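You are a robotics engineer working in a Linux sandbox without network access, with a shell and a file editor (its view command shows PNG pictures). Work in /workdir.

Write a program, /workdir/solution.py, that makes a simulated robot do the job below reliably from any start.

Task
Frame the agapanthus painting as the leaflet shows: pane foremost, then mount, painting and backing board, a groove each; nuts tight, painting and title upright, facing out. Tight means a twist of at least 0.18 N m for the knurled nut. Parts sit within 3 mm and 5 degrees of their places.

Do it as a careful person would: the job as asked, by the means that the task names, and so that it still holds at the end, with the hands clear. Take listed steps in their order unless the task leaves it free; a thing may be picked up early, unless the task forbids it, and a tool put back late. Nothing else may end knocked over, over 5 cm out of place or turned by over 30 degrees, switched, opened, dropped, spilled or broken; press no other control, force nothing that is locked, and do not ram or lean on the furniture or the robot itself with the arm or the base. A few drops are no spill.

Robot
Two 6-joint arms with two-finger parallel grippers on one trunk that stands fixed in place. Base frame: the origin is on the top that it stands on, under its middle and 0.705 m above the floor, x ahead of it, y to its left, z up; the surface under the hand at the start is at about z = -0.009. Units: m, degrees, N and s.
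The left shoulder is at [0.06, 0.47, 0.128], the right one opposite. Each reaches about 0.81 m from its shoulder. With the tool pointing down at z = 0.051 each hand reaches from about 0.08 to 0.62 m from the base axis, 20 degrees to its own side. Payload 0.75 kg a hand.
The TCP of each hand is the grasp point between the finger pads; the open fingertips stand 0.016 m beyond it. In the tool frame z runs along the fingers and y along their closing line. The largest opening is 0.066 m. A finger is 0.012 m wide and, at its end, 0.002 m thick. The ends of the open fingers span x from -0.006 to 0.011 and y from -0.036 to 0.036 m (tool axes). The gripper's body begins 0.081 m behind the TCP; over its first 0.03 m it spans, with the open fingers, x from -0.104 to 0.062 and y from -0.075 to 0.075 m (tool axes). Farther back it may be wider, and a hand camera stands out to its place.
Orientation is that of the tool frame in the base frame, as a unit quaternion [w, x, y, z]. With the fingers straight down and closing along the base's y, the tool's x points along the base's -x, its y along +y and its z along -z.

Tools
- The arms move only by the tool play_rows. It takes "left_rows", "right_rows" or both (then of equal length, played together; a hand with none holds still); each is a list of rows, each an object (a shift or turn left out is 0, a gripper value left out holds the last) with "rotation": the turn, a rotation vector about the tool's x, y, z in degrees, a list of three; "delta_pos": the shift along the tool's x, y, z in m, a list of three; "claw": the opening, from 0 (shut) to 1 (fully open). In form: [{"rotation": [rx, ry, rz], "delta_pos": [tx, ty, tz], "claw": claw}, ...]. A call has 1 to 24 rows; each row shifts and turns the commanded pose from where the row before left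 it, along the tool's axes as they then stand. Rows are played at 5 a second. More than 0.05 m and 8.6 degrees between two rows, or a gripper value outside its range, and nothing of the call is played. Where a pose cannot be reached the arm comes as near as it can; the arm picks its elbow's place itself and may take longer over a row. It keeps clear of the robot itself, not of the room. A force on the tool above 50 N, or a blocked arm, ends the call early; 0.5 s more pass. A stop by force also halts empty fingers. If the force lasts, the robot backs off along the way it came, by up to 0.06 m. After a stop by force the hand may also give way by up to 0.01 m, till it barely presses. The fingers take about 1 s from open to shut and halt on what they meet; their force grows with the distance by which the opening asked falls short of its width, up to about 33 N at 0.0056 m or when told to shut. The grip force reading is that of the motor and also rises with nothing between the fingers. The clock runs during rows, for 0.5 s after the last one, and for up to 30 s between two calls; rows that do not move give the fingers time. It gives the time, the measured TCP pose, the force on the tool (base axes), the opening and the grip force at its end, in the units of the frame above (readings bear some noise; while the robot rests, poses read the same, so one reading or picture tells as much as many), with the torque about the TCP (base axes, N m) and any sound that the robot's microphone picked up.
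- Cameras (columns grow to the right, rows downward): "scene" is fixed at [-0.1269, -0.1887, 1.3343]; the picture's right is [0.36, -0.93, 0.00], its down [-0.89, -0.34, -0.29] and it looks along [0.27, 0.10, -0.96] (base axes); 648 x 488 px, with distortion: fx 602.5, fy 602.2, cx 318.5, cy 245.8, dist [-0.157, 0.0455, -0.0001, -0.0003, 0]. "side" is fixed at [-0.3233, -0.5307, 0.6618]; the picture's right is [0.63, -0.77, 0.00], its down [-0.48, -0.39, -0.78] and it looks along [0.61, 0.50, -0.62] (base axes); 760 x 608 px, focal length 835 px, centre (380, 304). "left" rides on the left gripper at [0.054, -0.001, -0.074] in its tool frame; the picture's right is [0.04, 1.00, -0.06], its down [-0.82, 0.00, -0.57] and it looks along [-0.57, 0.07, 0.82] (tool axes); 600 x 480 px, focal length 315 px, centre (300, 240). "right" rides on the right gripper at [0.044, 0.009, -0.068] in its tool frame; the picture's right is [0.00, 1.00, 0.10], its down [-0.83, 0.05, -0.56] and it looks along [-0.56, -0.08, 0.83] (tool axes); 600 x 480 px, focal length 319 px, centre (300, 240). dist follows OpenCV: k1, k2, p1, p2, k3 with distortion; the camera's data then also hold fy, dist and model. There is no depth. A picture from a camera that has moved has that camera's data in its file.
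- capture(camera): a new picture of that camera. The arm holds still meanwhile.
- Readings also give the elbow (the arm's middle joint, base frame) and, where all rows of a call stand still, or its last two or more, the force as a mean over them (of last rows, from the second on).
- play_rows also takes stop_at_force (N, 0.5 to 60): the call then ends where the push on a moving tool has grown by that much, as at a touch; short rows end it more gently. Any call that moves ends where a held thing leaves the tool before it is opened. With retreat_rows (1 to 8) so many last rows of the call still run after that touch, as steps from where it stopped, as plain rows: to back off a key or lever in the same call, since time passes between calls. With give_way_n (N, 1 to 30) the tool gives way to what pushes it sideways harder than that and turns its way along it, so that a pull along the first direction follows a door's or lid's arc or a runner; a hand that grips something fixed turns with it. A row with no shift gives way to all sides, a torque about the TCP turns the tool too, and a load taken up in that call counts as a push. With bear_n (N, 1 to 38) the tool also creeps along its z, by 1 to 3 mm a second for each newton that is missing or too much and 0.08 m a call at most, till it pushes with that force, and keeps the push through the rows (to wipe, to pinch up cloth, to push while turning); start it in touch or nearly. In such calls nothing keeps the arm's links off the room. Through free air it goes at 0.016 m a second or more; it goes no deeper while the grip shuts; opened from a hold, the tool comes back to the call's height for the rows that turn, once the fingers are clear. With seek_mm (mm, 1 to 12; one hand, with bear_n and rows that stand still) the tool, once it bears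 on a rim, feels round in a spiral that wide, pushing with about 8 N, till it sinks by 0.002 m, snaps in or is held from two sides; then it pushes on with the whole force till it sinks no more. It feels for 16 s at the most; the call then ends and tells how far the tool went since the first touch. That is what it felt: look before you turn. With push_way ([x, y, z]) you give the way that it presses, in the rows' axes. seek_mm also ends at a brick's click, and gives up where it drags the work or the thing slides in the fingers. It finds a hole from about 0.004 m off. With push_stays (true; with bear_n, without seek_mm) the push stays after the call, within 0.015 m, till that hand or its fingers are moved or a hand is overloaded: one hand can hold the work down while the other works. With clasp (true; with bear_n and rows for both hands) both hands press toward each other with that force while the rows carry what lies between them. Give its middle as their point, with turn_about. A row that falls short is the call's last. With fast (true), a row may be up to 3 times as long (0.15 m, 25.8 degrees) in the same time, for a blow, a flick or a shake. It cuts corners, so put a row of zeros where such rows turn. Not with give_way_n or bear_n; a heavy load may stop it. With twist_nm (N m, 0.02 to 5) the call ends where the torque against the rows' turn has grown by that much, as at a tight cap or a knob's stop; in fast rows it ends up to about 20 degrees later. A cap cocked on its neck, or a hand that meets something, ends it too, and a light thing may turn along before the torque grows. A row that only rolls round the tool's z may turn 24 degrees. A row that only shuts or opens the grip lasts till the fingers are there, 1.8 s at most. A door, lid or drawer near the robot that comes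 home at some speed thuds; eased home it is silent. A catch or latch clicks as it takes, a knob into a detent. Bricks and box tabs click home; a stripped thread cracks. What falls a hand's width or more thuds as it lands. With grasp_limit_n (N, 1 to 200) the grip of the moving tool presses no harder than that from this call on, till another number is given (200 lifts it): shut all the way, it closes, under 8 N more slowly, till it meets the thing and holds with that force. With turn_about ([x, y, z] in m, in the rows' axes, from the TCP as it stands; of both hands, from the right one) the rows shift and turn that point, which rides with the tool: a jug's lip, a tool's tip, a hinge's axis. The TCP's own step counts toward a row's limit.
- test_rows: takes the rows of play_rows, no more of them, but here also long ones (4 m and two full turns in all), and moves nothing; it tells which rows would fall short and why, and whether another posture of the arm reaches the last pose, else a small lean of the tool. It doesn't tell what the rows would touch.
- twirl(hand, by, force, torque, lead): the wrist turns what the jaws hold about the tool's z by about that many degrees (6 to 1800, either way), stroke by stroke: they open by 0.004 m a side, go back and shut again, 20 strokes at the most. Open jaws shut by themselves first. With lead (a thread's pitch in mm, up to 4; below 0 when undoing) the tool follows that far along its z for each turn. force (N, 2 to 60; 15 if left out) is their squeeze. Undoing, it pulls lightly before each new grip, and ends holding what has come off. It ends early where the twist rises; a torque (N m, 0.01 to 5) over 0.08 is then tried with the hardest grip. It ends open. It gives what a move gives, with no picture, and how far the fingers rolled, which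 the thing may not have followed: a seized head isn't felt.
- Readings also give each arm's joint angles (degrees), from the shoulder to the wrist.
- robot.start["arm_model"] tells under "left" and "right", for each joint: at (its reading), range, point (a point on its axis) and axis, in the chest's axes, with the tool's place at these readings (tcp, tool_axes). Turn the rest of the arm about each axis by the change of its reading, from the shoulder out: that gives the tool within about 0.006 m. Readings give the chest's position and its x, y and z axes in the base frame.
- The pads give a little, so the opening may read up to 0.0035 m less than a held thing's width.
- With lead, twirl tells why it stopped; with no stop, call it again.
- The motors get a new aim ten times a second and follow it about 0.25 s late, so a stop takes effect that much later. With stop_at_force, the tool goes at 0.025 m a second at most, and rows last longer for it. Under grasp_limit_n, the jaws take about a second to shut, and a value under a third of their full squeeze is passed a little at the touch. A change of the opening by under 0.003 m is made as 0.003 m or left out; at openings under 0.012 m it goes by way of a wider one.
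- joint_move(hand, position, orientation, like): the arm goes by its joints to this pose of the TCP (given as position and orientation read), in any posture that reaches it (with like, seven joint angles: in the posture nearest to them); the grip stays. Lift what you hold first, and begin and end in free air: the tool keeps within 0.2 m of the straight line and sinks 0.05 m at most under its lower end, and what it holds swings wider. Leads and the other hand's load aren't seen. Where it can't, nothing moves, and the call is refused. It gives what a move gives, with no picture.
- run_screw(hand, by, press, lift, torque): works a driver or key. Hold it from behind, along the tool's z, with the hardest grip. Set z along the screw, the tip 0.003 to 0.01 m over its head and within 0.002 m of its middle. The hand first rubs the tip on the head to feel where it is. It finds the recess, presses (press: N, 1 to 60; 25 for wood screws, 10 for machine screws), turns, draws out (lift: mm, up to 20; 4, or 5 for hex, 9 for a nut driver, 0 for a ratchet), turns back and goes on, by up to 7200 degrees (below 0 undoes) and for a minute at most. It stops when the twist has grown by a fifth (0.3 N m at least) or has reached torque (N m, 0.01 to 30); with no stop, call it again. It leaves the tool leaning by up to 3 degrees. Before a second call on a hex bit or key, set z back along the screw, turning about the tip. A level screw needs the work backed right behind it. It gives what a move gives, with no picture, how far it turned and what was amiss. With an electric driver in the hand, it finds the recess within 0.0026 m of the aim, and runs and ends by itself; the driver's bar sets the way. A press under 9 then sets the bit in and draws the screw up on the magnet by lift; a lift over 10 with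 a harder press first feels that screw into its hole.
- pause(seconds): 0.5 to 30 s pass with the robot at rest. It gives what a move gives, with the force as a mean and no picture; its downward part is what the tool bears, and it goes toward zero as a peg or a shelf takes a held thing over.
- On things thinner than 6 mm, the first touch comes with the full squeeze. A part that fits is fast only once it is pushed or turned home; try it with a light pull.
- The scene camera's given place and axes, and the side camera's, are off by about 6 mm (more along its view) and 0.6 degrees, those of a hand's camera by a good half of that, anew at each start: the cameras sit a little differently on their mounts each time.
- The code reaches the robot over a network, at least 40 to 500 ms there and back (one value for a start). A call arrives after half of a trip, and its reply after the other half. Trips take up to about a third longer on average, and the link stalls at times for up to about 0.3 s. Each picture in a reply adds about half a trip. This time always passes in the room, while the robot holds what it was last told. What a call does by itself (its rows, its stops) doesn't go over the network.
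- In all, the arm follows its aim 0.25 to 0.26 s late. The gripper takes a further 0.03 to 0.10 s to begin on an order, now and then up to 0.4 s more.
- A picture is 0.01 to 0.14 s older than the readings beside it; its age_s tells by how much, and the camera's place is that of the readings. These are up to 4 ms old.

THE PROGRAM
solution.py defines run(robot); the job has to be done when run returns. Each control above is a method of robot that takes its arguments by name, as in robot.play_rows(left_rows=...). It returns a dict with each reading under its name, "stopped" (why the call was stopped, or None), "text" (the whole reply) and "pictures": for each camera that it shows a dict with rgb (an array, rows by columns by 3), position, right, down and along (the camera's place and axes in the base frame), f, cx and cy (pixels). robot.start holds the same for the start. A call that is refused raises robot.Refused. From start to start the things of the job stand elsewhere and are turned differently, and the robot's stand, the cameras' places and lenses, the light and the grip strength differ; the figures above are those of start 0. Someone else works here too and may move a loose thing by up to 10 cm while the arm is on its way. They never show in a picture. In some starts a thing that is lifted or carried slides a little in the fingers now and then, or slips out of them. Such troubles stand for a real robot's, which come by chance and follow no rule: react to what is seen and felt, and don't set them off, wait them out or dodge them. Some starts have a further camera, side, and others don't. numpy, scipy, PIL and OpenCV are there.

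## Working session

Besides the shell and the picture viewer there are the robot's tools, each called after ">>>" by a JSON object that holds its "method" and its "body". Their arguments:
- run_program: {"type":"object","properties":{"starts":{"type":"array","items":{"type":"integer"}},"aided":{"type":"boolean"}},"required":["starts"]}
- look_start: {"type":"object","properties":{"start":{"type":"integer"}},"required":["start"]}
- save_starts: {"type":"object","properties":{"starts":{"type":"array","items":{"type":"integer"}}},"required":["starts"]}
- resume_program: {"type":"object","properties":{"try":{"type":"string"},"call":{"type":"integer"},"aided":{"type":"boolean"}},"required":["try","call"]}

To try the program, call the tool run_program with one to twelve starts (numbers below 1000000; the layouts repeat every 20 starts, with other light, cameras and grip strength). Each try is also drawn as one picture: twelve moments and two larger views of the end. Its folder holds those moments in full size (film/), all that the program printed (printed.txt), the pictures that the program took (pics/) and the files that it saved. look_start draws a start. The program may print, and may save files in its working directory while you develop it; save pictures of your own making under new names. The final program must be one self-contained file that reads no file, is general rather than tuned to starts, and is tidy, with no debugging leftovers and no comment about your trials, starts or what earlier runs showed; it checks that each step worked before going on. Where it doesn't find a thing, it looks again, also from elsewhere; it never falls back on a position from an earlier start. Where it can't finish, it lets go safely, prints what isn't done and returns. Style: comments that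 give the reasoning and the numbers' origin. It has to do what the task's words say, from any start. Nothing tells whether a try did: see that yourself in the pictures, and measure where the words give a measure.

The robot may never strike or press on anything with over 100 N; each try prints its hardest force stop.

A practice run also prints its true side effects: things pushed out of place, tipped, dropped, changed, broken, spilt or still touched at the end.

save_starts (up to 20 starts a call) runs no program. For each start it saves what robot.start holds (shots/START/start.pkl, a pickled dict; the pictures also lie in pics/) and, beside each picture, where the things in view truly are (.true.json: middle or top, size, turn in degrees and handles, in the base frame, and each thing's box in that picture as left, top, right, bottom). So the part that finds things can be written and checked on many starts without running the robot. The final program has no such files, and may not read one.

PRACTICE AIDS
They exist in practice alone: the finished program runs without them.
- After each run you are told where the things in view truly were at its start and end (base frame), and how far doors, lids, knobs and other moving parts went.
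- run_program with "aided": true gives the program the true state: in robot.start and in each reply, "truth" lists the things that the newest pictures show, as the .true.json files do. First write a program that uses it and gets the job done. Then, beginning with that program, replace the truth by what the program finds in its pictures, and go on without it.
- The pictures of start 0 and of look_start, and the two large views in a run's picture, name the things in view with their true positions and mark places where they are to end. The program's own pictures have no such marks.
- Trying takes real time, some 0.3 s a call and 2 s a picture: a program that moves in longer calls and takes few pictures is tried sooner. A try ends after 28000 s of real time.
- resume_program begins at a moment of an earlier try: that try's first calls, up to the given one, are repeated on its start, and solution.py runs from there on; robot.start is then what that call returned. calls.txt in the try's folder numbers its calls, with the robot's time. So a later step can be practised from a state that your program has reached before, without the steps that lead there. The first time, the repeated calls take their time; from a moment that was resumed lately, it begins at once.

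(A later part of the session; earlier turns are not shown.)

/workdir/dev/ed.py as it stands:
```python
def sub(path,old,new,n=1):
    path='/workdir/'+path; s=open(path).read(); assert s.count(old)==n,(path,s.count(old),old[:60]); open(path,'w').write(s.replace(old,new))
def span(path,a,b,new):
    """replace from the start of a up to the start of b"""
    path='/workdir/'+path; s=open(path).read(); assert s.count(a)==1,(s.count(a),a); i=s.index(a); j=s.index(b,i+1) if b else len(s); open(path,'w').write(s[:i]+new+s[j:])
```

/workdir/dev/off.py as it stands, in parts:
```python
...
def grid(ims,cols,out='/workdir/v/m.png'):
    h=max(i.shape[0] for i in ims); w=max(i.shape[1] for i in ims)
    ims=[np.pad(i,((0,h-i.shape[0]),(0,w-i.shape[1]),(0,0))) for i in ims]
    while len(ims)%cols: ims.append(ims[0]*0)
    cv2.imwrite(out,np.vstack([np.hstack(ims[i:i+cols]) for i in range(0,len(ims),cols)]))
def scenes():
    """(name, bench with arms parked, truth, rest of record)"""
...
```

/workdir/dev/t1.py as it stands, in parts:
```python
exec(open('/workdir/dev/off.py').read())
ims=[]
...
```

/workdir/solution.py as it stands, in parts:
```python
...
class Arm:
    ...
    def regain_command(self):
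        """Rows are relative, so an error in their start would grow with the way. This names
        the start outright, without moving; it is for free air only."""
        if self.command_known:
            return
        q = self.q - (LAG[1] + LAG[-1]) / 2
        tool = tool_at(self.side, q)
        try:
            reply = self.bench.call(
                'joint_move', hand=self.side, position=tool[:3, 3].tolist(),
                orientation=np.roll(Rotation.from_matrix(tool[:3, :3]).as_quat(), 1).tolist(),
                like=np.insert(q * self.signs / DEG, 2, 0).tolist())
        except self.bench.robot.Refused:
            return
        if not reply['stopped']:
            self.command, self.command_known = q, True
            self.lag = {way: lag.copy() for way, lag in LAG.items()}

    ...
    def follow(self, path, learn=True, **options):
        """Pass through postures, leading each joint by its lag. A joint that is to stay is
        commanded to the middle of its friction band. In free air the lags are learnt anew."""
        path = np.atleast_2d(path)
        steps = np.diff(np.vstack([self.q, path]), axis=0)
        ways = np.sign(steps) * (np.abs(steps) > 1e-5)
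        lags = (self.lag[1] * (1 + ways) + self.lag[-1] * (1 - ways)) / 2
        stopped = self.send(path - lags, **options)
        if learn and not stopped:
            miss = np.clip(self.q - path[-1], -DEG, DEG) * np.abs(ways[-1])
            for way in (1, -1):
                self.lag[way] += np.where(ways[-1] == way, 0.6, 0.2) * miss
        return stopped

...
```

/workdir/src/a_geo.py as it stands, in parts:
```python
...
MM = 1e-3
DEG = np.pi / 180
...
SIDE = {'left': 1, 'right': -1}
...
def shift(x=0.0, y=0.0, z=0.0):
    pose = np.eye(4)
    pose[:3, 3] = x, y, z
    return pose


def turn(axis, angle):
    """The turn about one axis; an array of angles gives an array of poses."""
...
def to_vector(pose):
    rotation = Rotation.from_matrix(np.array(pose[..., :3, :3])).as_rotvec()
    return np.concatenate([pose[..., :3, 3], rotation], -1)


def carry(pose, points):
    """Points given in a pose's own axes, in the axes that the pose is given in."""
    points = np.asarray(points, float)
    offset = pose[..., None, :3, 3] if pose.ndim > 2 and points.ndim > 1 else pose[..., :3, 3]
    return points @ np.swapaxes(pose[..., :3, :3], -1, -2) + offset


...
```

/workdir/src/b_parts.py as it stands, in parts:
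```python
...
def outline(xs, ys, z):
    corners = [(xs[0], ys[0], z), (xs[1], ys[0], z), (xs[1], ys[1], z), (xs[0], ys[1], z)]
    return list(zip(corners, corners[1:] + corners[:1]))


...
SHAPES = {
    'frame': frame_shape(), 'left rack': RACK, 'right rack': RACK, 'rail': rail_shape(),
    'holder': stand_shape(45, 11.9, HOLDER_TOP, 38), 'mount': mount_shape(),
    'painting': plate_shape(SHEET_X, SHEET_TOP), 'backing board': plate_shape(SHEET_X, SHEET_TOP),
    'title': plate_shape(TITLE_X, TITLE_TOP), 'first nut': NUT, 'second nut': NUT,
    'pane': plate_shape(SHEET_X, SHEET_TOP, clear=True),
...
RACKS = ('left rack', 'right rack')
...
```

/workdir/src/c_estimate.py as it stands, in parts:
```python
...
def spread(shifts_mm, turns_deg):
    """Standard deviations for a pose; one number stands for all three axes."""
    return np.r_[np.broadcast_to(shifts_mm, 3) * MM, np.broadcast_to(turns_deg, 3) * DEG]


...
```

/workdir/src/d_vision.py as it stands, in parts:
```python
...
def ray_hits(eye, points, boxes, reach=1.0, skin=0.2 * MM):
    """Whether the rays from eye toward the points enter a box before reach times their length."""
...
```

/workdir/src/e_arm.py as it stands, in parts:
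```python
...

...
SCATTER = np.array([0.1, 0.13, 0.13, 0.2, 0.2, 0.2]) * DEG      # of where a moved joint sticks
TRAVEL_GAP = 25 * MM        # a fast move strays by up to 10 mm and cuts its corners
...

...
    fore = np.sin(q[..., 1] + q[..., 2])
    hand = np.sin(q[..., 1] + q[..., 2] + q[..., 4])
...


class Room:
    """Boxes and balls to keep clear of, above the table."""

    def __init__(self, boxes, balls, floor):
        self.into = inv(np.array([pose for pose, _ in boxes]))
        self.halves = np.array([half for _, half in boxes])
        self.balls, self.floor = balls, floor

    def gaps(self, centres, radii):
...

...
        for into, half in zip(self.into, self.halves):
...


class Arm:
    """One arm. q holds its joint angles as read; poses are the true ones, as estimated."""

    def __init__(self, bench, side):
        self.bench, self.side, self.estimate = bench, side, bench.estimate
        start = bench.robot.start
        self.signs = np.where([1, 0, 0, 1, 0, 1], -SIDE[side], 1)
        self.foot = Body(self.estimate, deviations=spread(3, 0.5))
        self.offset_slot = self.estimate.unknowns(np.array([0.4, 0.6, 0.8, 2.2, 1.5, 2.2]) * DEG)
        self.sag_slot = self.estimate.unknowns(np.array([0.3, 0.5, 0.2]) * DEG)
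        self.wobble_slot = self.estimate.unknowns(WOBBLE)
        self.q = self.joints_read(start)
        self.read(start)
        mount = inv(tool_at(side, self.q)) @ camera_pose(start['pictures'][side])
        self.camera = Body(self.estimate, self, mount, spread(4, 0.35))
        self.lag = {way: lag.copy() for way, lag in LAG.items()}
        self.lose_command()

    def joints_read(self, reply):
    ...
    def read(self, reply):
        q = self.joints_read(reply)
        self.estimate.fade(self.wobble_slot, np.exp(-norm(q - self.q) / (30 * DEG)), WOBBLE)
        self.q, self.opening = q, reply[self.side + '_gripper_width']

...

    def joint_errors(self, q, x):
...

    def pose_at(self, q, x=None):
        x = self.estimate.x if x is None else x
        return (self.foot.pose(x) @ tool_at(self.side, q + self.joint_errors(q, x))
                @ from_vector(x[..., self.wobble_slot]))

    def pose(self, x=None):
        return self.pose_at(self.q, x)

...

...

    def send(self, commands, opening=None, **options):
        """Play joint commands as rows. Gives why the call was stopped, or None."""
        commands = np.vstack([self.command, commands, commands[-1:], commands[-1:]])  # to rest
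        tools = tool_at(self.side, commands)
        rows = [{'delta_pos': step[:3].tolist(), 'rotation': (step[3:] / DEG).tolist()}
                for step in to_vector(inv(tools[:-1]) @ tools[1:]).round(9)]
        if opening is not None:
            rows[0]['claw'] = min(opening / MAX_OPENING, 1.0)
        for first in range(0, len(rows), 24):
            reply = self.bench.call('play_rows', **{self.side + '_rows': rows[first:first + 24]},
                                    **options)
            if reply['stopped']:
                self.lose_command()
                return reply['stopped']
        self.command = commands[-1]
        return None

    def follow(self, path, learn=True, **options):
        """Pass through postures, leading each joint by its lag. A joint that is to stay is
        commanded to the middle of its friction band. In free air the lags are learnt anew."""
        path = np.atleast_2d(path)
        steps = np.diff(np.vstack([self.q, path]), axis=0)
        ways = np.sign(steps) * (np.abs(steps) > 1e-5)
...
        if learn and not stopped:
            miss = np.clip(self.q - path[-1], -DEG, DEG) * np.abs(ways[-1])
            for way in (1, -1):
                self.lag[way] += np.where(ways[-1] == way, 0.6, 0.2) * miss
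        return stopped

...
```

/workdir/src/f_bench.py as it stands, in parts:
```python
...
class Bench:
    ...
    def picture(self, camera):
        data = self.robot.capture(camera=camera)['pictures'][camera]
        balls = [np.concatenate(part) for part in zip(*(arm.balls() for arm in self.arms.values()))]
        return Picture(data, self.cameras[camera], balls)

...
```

View /workdir/v/m.png

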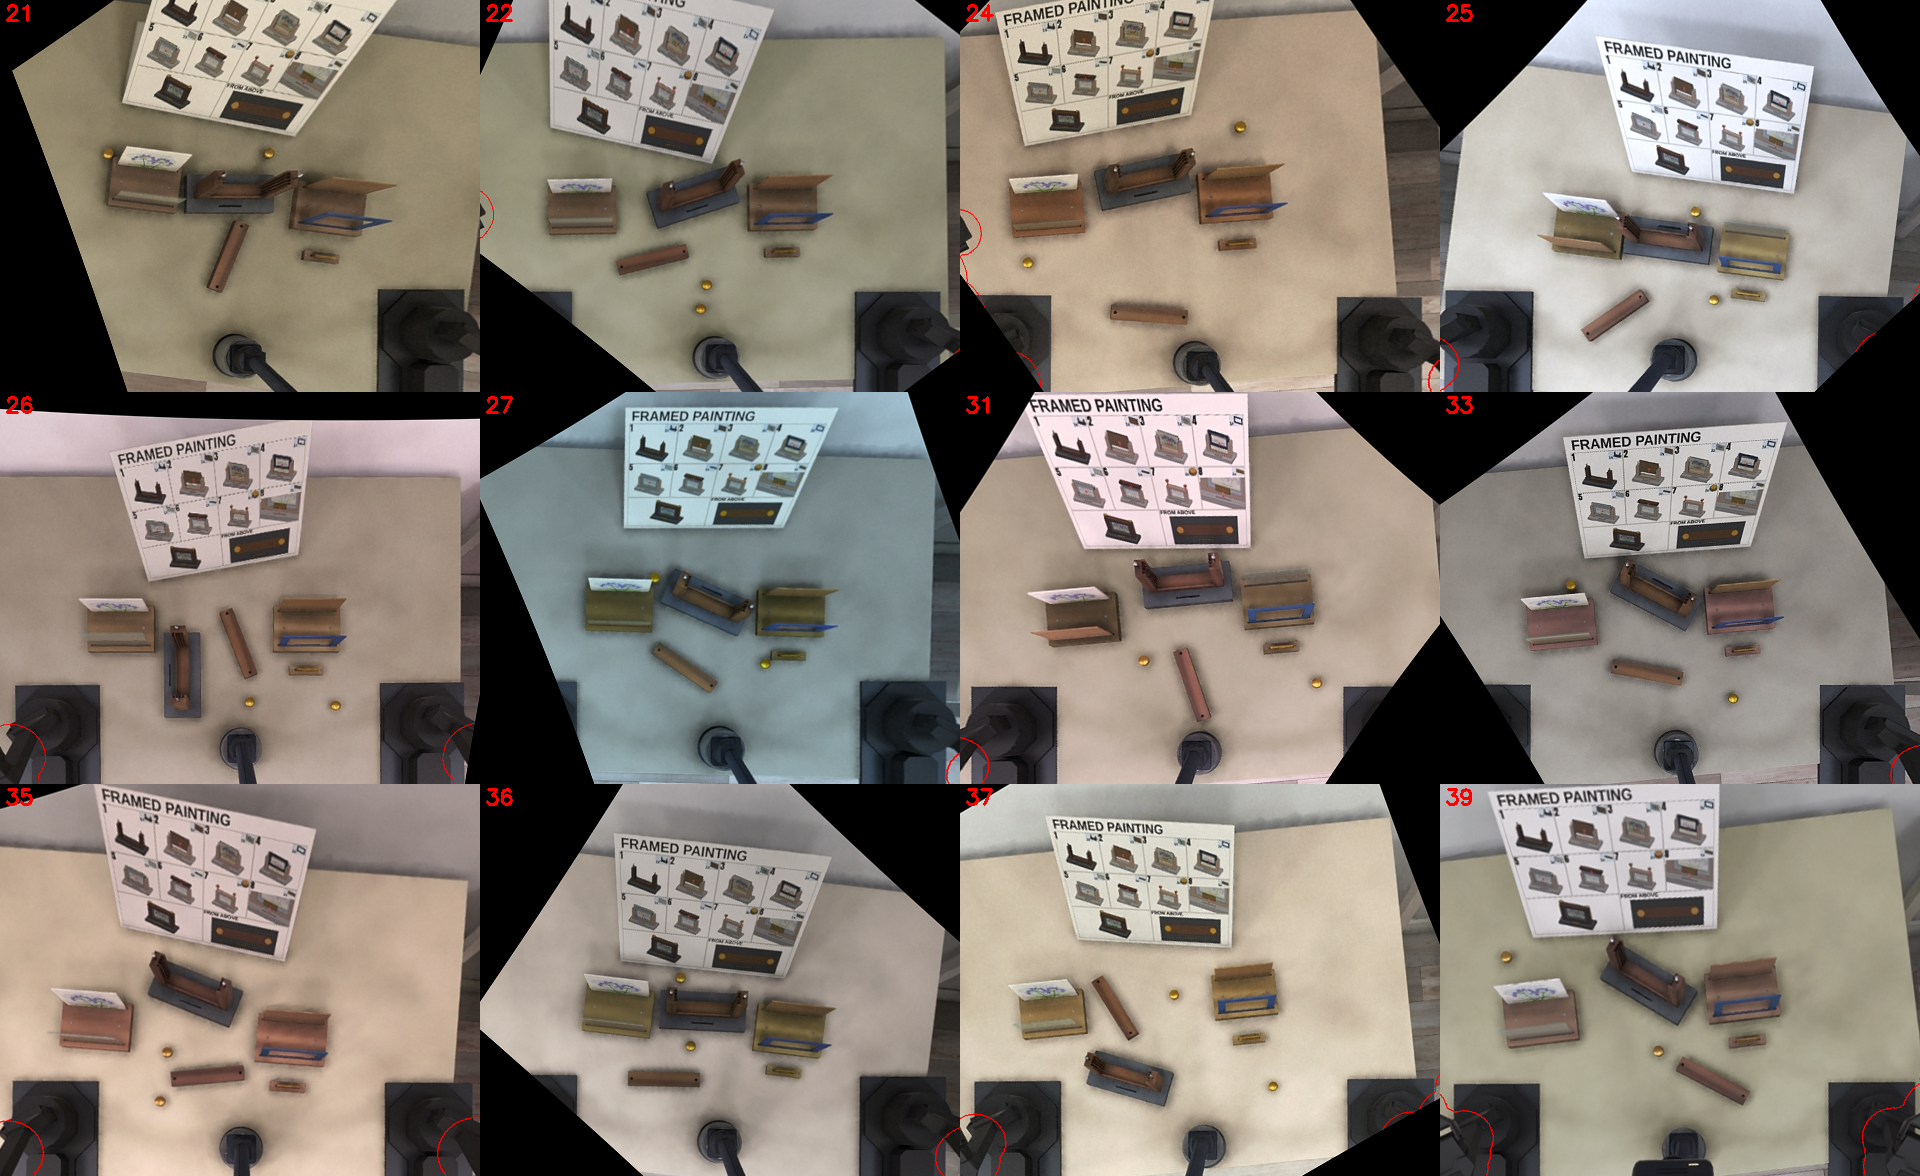

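```bash
cd /workdir && python3 - <<'E'
import sys; sys.path.insert(0,'/workdir/dev')
from ed import *
span('src/e_arm.py',"# Friction and sag:","SCATTER =",'''# Friction and sag: a joint's reading less its command, after it has moved up or down its range,
# and what the shoulder adds to that with the arm stretched out (measured in free moves).
LAG = {1: np.array([-0.15, -0.2, -0.1, -0.12, -0.11, -0.13]) * DEG,
       -1: np.array([0.15, 0.77, 0.8, 0.12, 0.32, 0.18]) * DEG}
SHOULDER_LAG = {1: 0.55 * DEG, -1: 2.25 * DEG}
''')
sub('src/e_arm.py','''class Room:''','''def loads(q):
    """The weight on shoulder, elbow and wrist, as shares of that with the arm stretched out."""
    fore = np.sin(q[..., 1] + q[..., 2])
    hand = np.sin(q[..., 1] + q[..., 2] + q[..., 4])
    return np.stack([0.6 * np.sin(q[..., 1] + 0.2) + 0.4 * fore, fore, hand], -1)


class Room:''')
span('src/e_arm.py',"    def joint_errors","    def pose_at",'''    def joint_errors(self, q, x):
        return x[..., self.offset_slot] + (x[..., self.sag_slot] * loads(q)) @ np.eye(6)[[1, 2, 4]]

''')
sub('src/e_arm.py',"q = self.q - (LAG[1] + LAG[-1]) / 2\n","self.lag = {way: lag.copy() for way, lag in LAG.items()}\n        q = self.q - self.lags(self.q, 0)\n")
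sub('src/e_arm.py',"""q, True
            self.lag = {way: lag.copy() for way, lag in LAG.items()}
""","q, True\n")
sub('src/e_arm.py',"""        lags = (self.lag[1] * (1 + ways) + self.lag[-1] * (1 - ways)) / 2
        stopped = self.send(path - lags, **options)""","""        stopped = self.send(path - self.lags(path, ways), **options)""")
sub('src/e_arm.py',"""    def send(self""",'''    def lags(self, q, ways):
        """Each joint's lag when it moves up (1) or down (-1); for 0, the middle between them."""
        stretch = loads(q)[..., :1] * np.eye(6)[1]
        return sum((self.lag[way] + SHOULDER_LAG[way] * stretch) * (1 + way * ways) / 2
                   for way in (1, -1))

    def send(self''')
E
cat > src/g_find.py <<'E'


# -------------------------------------------------------------------------------- finding

STANDING = spread((4, 4, 0.1), (0.03, 0.03, 2.5))      # as a top view places a standing thing


def within(u, v, half_u, half_v):
    return (np.abs(u) < half_u) & (np.abs(v) < half_v)


def ramp(value, start, end):
    return np.clip((value - start) / (end - start), 0, 1)


class TopView:
    """A picture laid onto the level of the low parts' tops, for finding things by colour.

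    Colours are taken relative to the table's, which cancels the light and the camera's cast.
    Cells that are hidden by what is already known count as unseen.
    """

    CELL = 3 * MM

    def __init__(self, bench, picture, height=18 * MM):
        self.table = bench.table.pose()[Z, 3]
        xs, ys = np.arange(-0.07, 0.75, self.CELL), np.arange(-0.6, 0.6, self.CELL)
        self.points = np.stack(np.broadcast_arrays(xs[:, None], ys, self.table + height), -1)
        colours, seen = picture.colours(self.points)
        room, eye = bench.room(without=[bench.things['pane']]), picture.camera.pose()[:3, 3]
        seen[seen] = ~room.hides(eye, self.points[seen])
        logs = np.log(colours + 8)
        red, green, blue = np.moveaxis(logs - np.median(logs[seen | ~seen.any()], axis=0), -1, 0)
        self.seen, self.light = seen, (red + green + blue) / 3
        self.wood = seen * ramp(red - blue, 0.1, 0.25)
        self.brass = seen * ramp(green - blue, 0.35, 0.8)
        self.slate = seen * ramp(self.light, -0.25, -0.45) * ramp(red - blue, 0.15, 0.0)

    def matches(self, layers, yaws, least, count=3, reach=130):
        """The best places, as poses on the table, of a pattern that scores at least so much.

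        A layer is (weight, map, region); a region is a test on a thing's own X and Y in mm.
        """
        span = np.arange(-(reach // 3), reach // 3 + 1) * self.CELL / MM
        x, y = span[:, None], span
        scores = []
        for yaw in yaws:
            u, v = x * np.cos(yaw) + y * np.sin(yaw), y * np.cos(yaw) - x * np.sin(yaw)
            kernels = [region(u, v).astype('f') for _, _, region in layers]
            scores.append(sum(cv2.filter2D(cells.astype('f'), -1, weight * kernel / kernel.sum(),
                                           borderType=cv2.BORDER_CONSTANT)
                              for (weight, cells, _), kernel in zip(layers, kernels)))
        best, best_yaw, poses = np.max(scores, 0), np.argmax(scores, 0), []
        while len(poses) < count and best.max() >= least:
            cell = np.unravel_index(best.argmax(), best.shape)
            poses.append(shift(*self.points[cell][:2], self.table) @ turn(Z, yaws[best_yaw[cell]]))
            best[norm(self.points - self.points[cell], axis=2) < 0.02] = -1
        return poses

    def candidates(self, thing):
        """Likely poses of a standing thing; the edge fit has the last word."""
        def slab(cells, half_u, half_v, rim=12):
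            return [(1, cells, lambda u, v: within(u, v, half_u, half_v)),
                    (-1, cells, lambda u, v: (within(u, v, half_u + rim, half_v + rim)
                                              & ~within(u, v, half_u, half_v)))]

        yaws = np.arange(-180, 0, 4) * DEG      # a half turn, with the front toward the robot
        if thing.name == 'frame':
            return self.matches(slab(self.slate + self.wood, 107, 46) + [
                (1, self.slate, lambda u, v: within(u, np.abs(v) - 35, 100, 9)),
                (1, self.wood, lambda u, v: within(u, v, 85, 14))], yaws, 1.2)
        if thing.name in RACKS:
            own_half = self.points[..., Y] * SIDE[thing.name.split()[0]] > -0.04
            return self.matches(slab(self.wood * own_half, 85, 59), yaws, 0.45)
        if thing.name == 'holder':
            return self.matches(slab(self.wood, 44, 12, 8), yaws, 0.4, 5)
        if thing.name == 'rail':
            return self.matches(slab(self.wood, 90, 18), yaws, 0.4)
        return self.matches([(1, self.brass, lambda u, v: np.hypot(u, v) < 12),
                             (-1, self.brass, lambda u, v: np.abs(np.hypot(u, v) - 21) < 4)],
                            [0], 0.3, 4, 30)

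    def leaflet(self):
        """The pose of the leaflet's lower edge, or None: 0.4 m of bright paper that rises from
        its shadow on the table, with a dark panel printed above its right half."""
        ahead, behind = np.roll(self.light, 1, 0), np.roll(self.light, -1, 0)
        bare = np.roll(self.seen & (self.wood < 0.5) & (self.light > -0.45), 3, 0)
        step = ramp(behind - ahead, 0.03, 0.15) * (behind > -0.2) * bare
        found = self.matches([(1, step, lambda u, v: within(u, v, 200, 3)),
                              (0.5, self.seen & (self.light < -0.4),
                               lambda u, v: within(u - 100, v - 50, 75, 25))],
                             np.arange(-125, -55) * DEG, 0.55, 1, 230)
        return found[0] if found else None
E
python3 - <<'E'
import sys; sys.path.insert(0,'/workdir/dev')
from ed import *
sub('src/e_arm.py','''

class Arm:''','''
    def hides(self, eye, points):
        """Whether something stands between eye and each of the points."""
        hidden = np.zeros(len(points), bool)
        for into, half in zip(self.into, self.halves):
            hidden |= ray_hits(carry(into, eye), carry(into, points), np.array([[-half, half]]))
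        for centres, radii in self.balls:
            ways = points - eye
            shares = np.clip((centres - eye) @ ways.T / (ways ** 2).sum(1), 0, 1)
            apart = norm(eye + shares[..., None] * ways - centres[:, None], axis=2)
            hidden |= (apart < radii[:, None]).any(0)
        return hidden


class Arm:''')
E
cat > dev/t2.py <<'E'
exec(open('/workdir/dev/off.py').read())
m0=TopView.matches
ims=[]
for s,b,tr,_ in scenes():
    t=time.time(); p=b.picture('scene'); v=TopView(b,p,0); L=v.leaflet(); T=[t for t in tr if 'leaf' in t['name']]
    out=s+' '
    if L is None: out+='NO LEAFLET'
    elif T: T=T[0]; out+=str(to_vector(inv(shift(*T['centre'][:2],L[2,3])@turn(Z,T['yaw']*DEG)@shift(y=-T['size'][1]/2))@L)[[0,1,5]]/[MM,MM,DEG])
    if L is not None: b.leaflet=[(L@turn(X,-17*DEG)@shift(0,.1,.1),(.25,.1,.21))]
    v=TopView(b,p); ims.append((np.dstack([v.slate,v.brass+.2*~v.seen,v.wood])[::-1,::-1]*255).astype('u1').copy())
    for n in('frame','left rack','right rack','holder','rail','first nut'):
        for i,c in enumerate(v.candidates(b.things[n])[:(4 if 'nut' in n else 1)]):
            sh=b.things[n].shape; P=carry(c,np.array(outline(*list(zip(sh.low,sh.high))[:2],0))[:,0])
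            cv2.polylines(ims[-1],[np.c_[(.597-P[:,1])/.003,(.749-P[:,0])/.003].round().astype('i4')],True,(255,255,255))
    cv2.putText(ims[-1],s,(5,20),0,.7,(255,255,255),2)
    print(out,round(time.time()-t,1))
grid(ims,5)
E
OMP_NUM_THREADS=1 python3 dev/t2.py
```

```text
21 [14.83 17.24  0.  ] 3.9
22 [-10.01   5.29  -1.  ] 4.0
24 [ 3.06  0.18 -1.  ] 3.8
25 [-7.75 -0.57 -1.  ] 3.8
26 [5.17 3.39 0.  ] 3.8
27 [ 9. 11.  0.] 3.9
31 [-2.   2.5  0. ] 4.0
33 [-4.58  9.63  0.  ] 4.1
35 [ 9.35 -7.57  0.  ] 3.9
36 [ 3.34  5.86 -0.  ] 3.8
37 [ 0.14 -4.63 -0.  ] 3.7
39 [ 3.26 -8.68  1.  ] 3.9
3  3.8
8  3.9
9  3.8
10  3.9
12 [-276.35  -71.1   -25.  ] 3.8
14 [-19. 205.  -1.] 3.8
```

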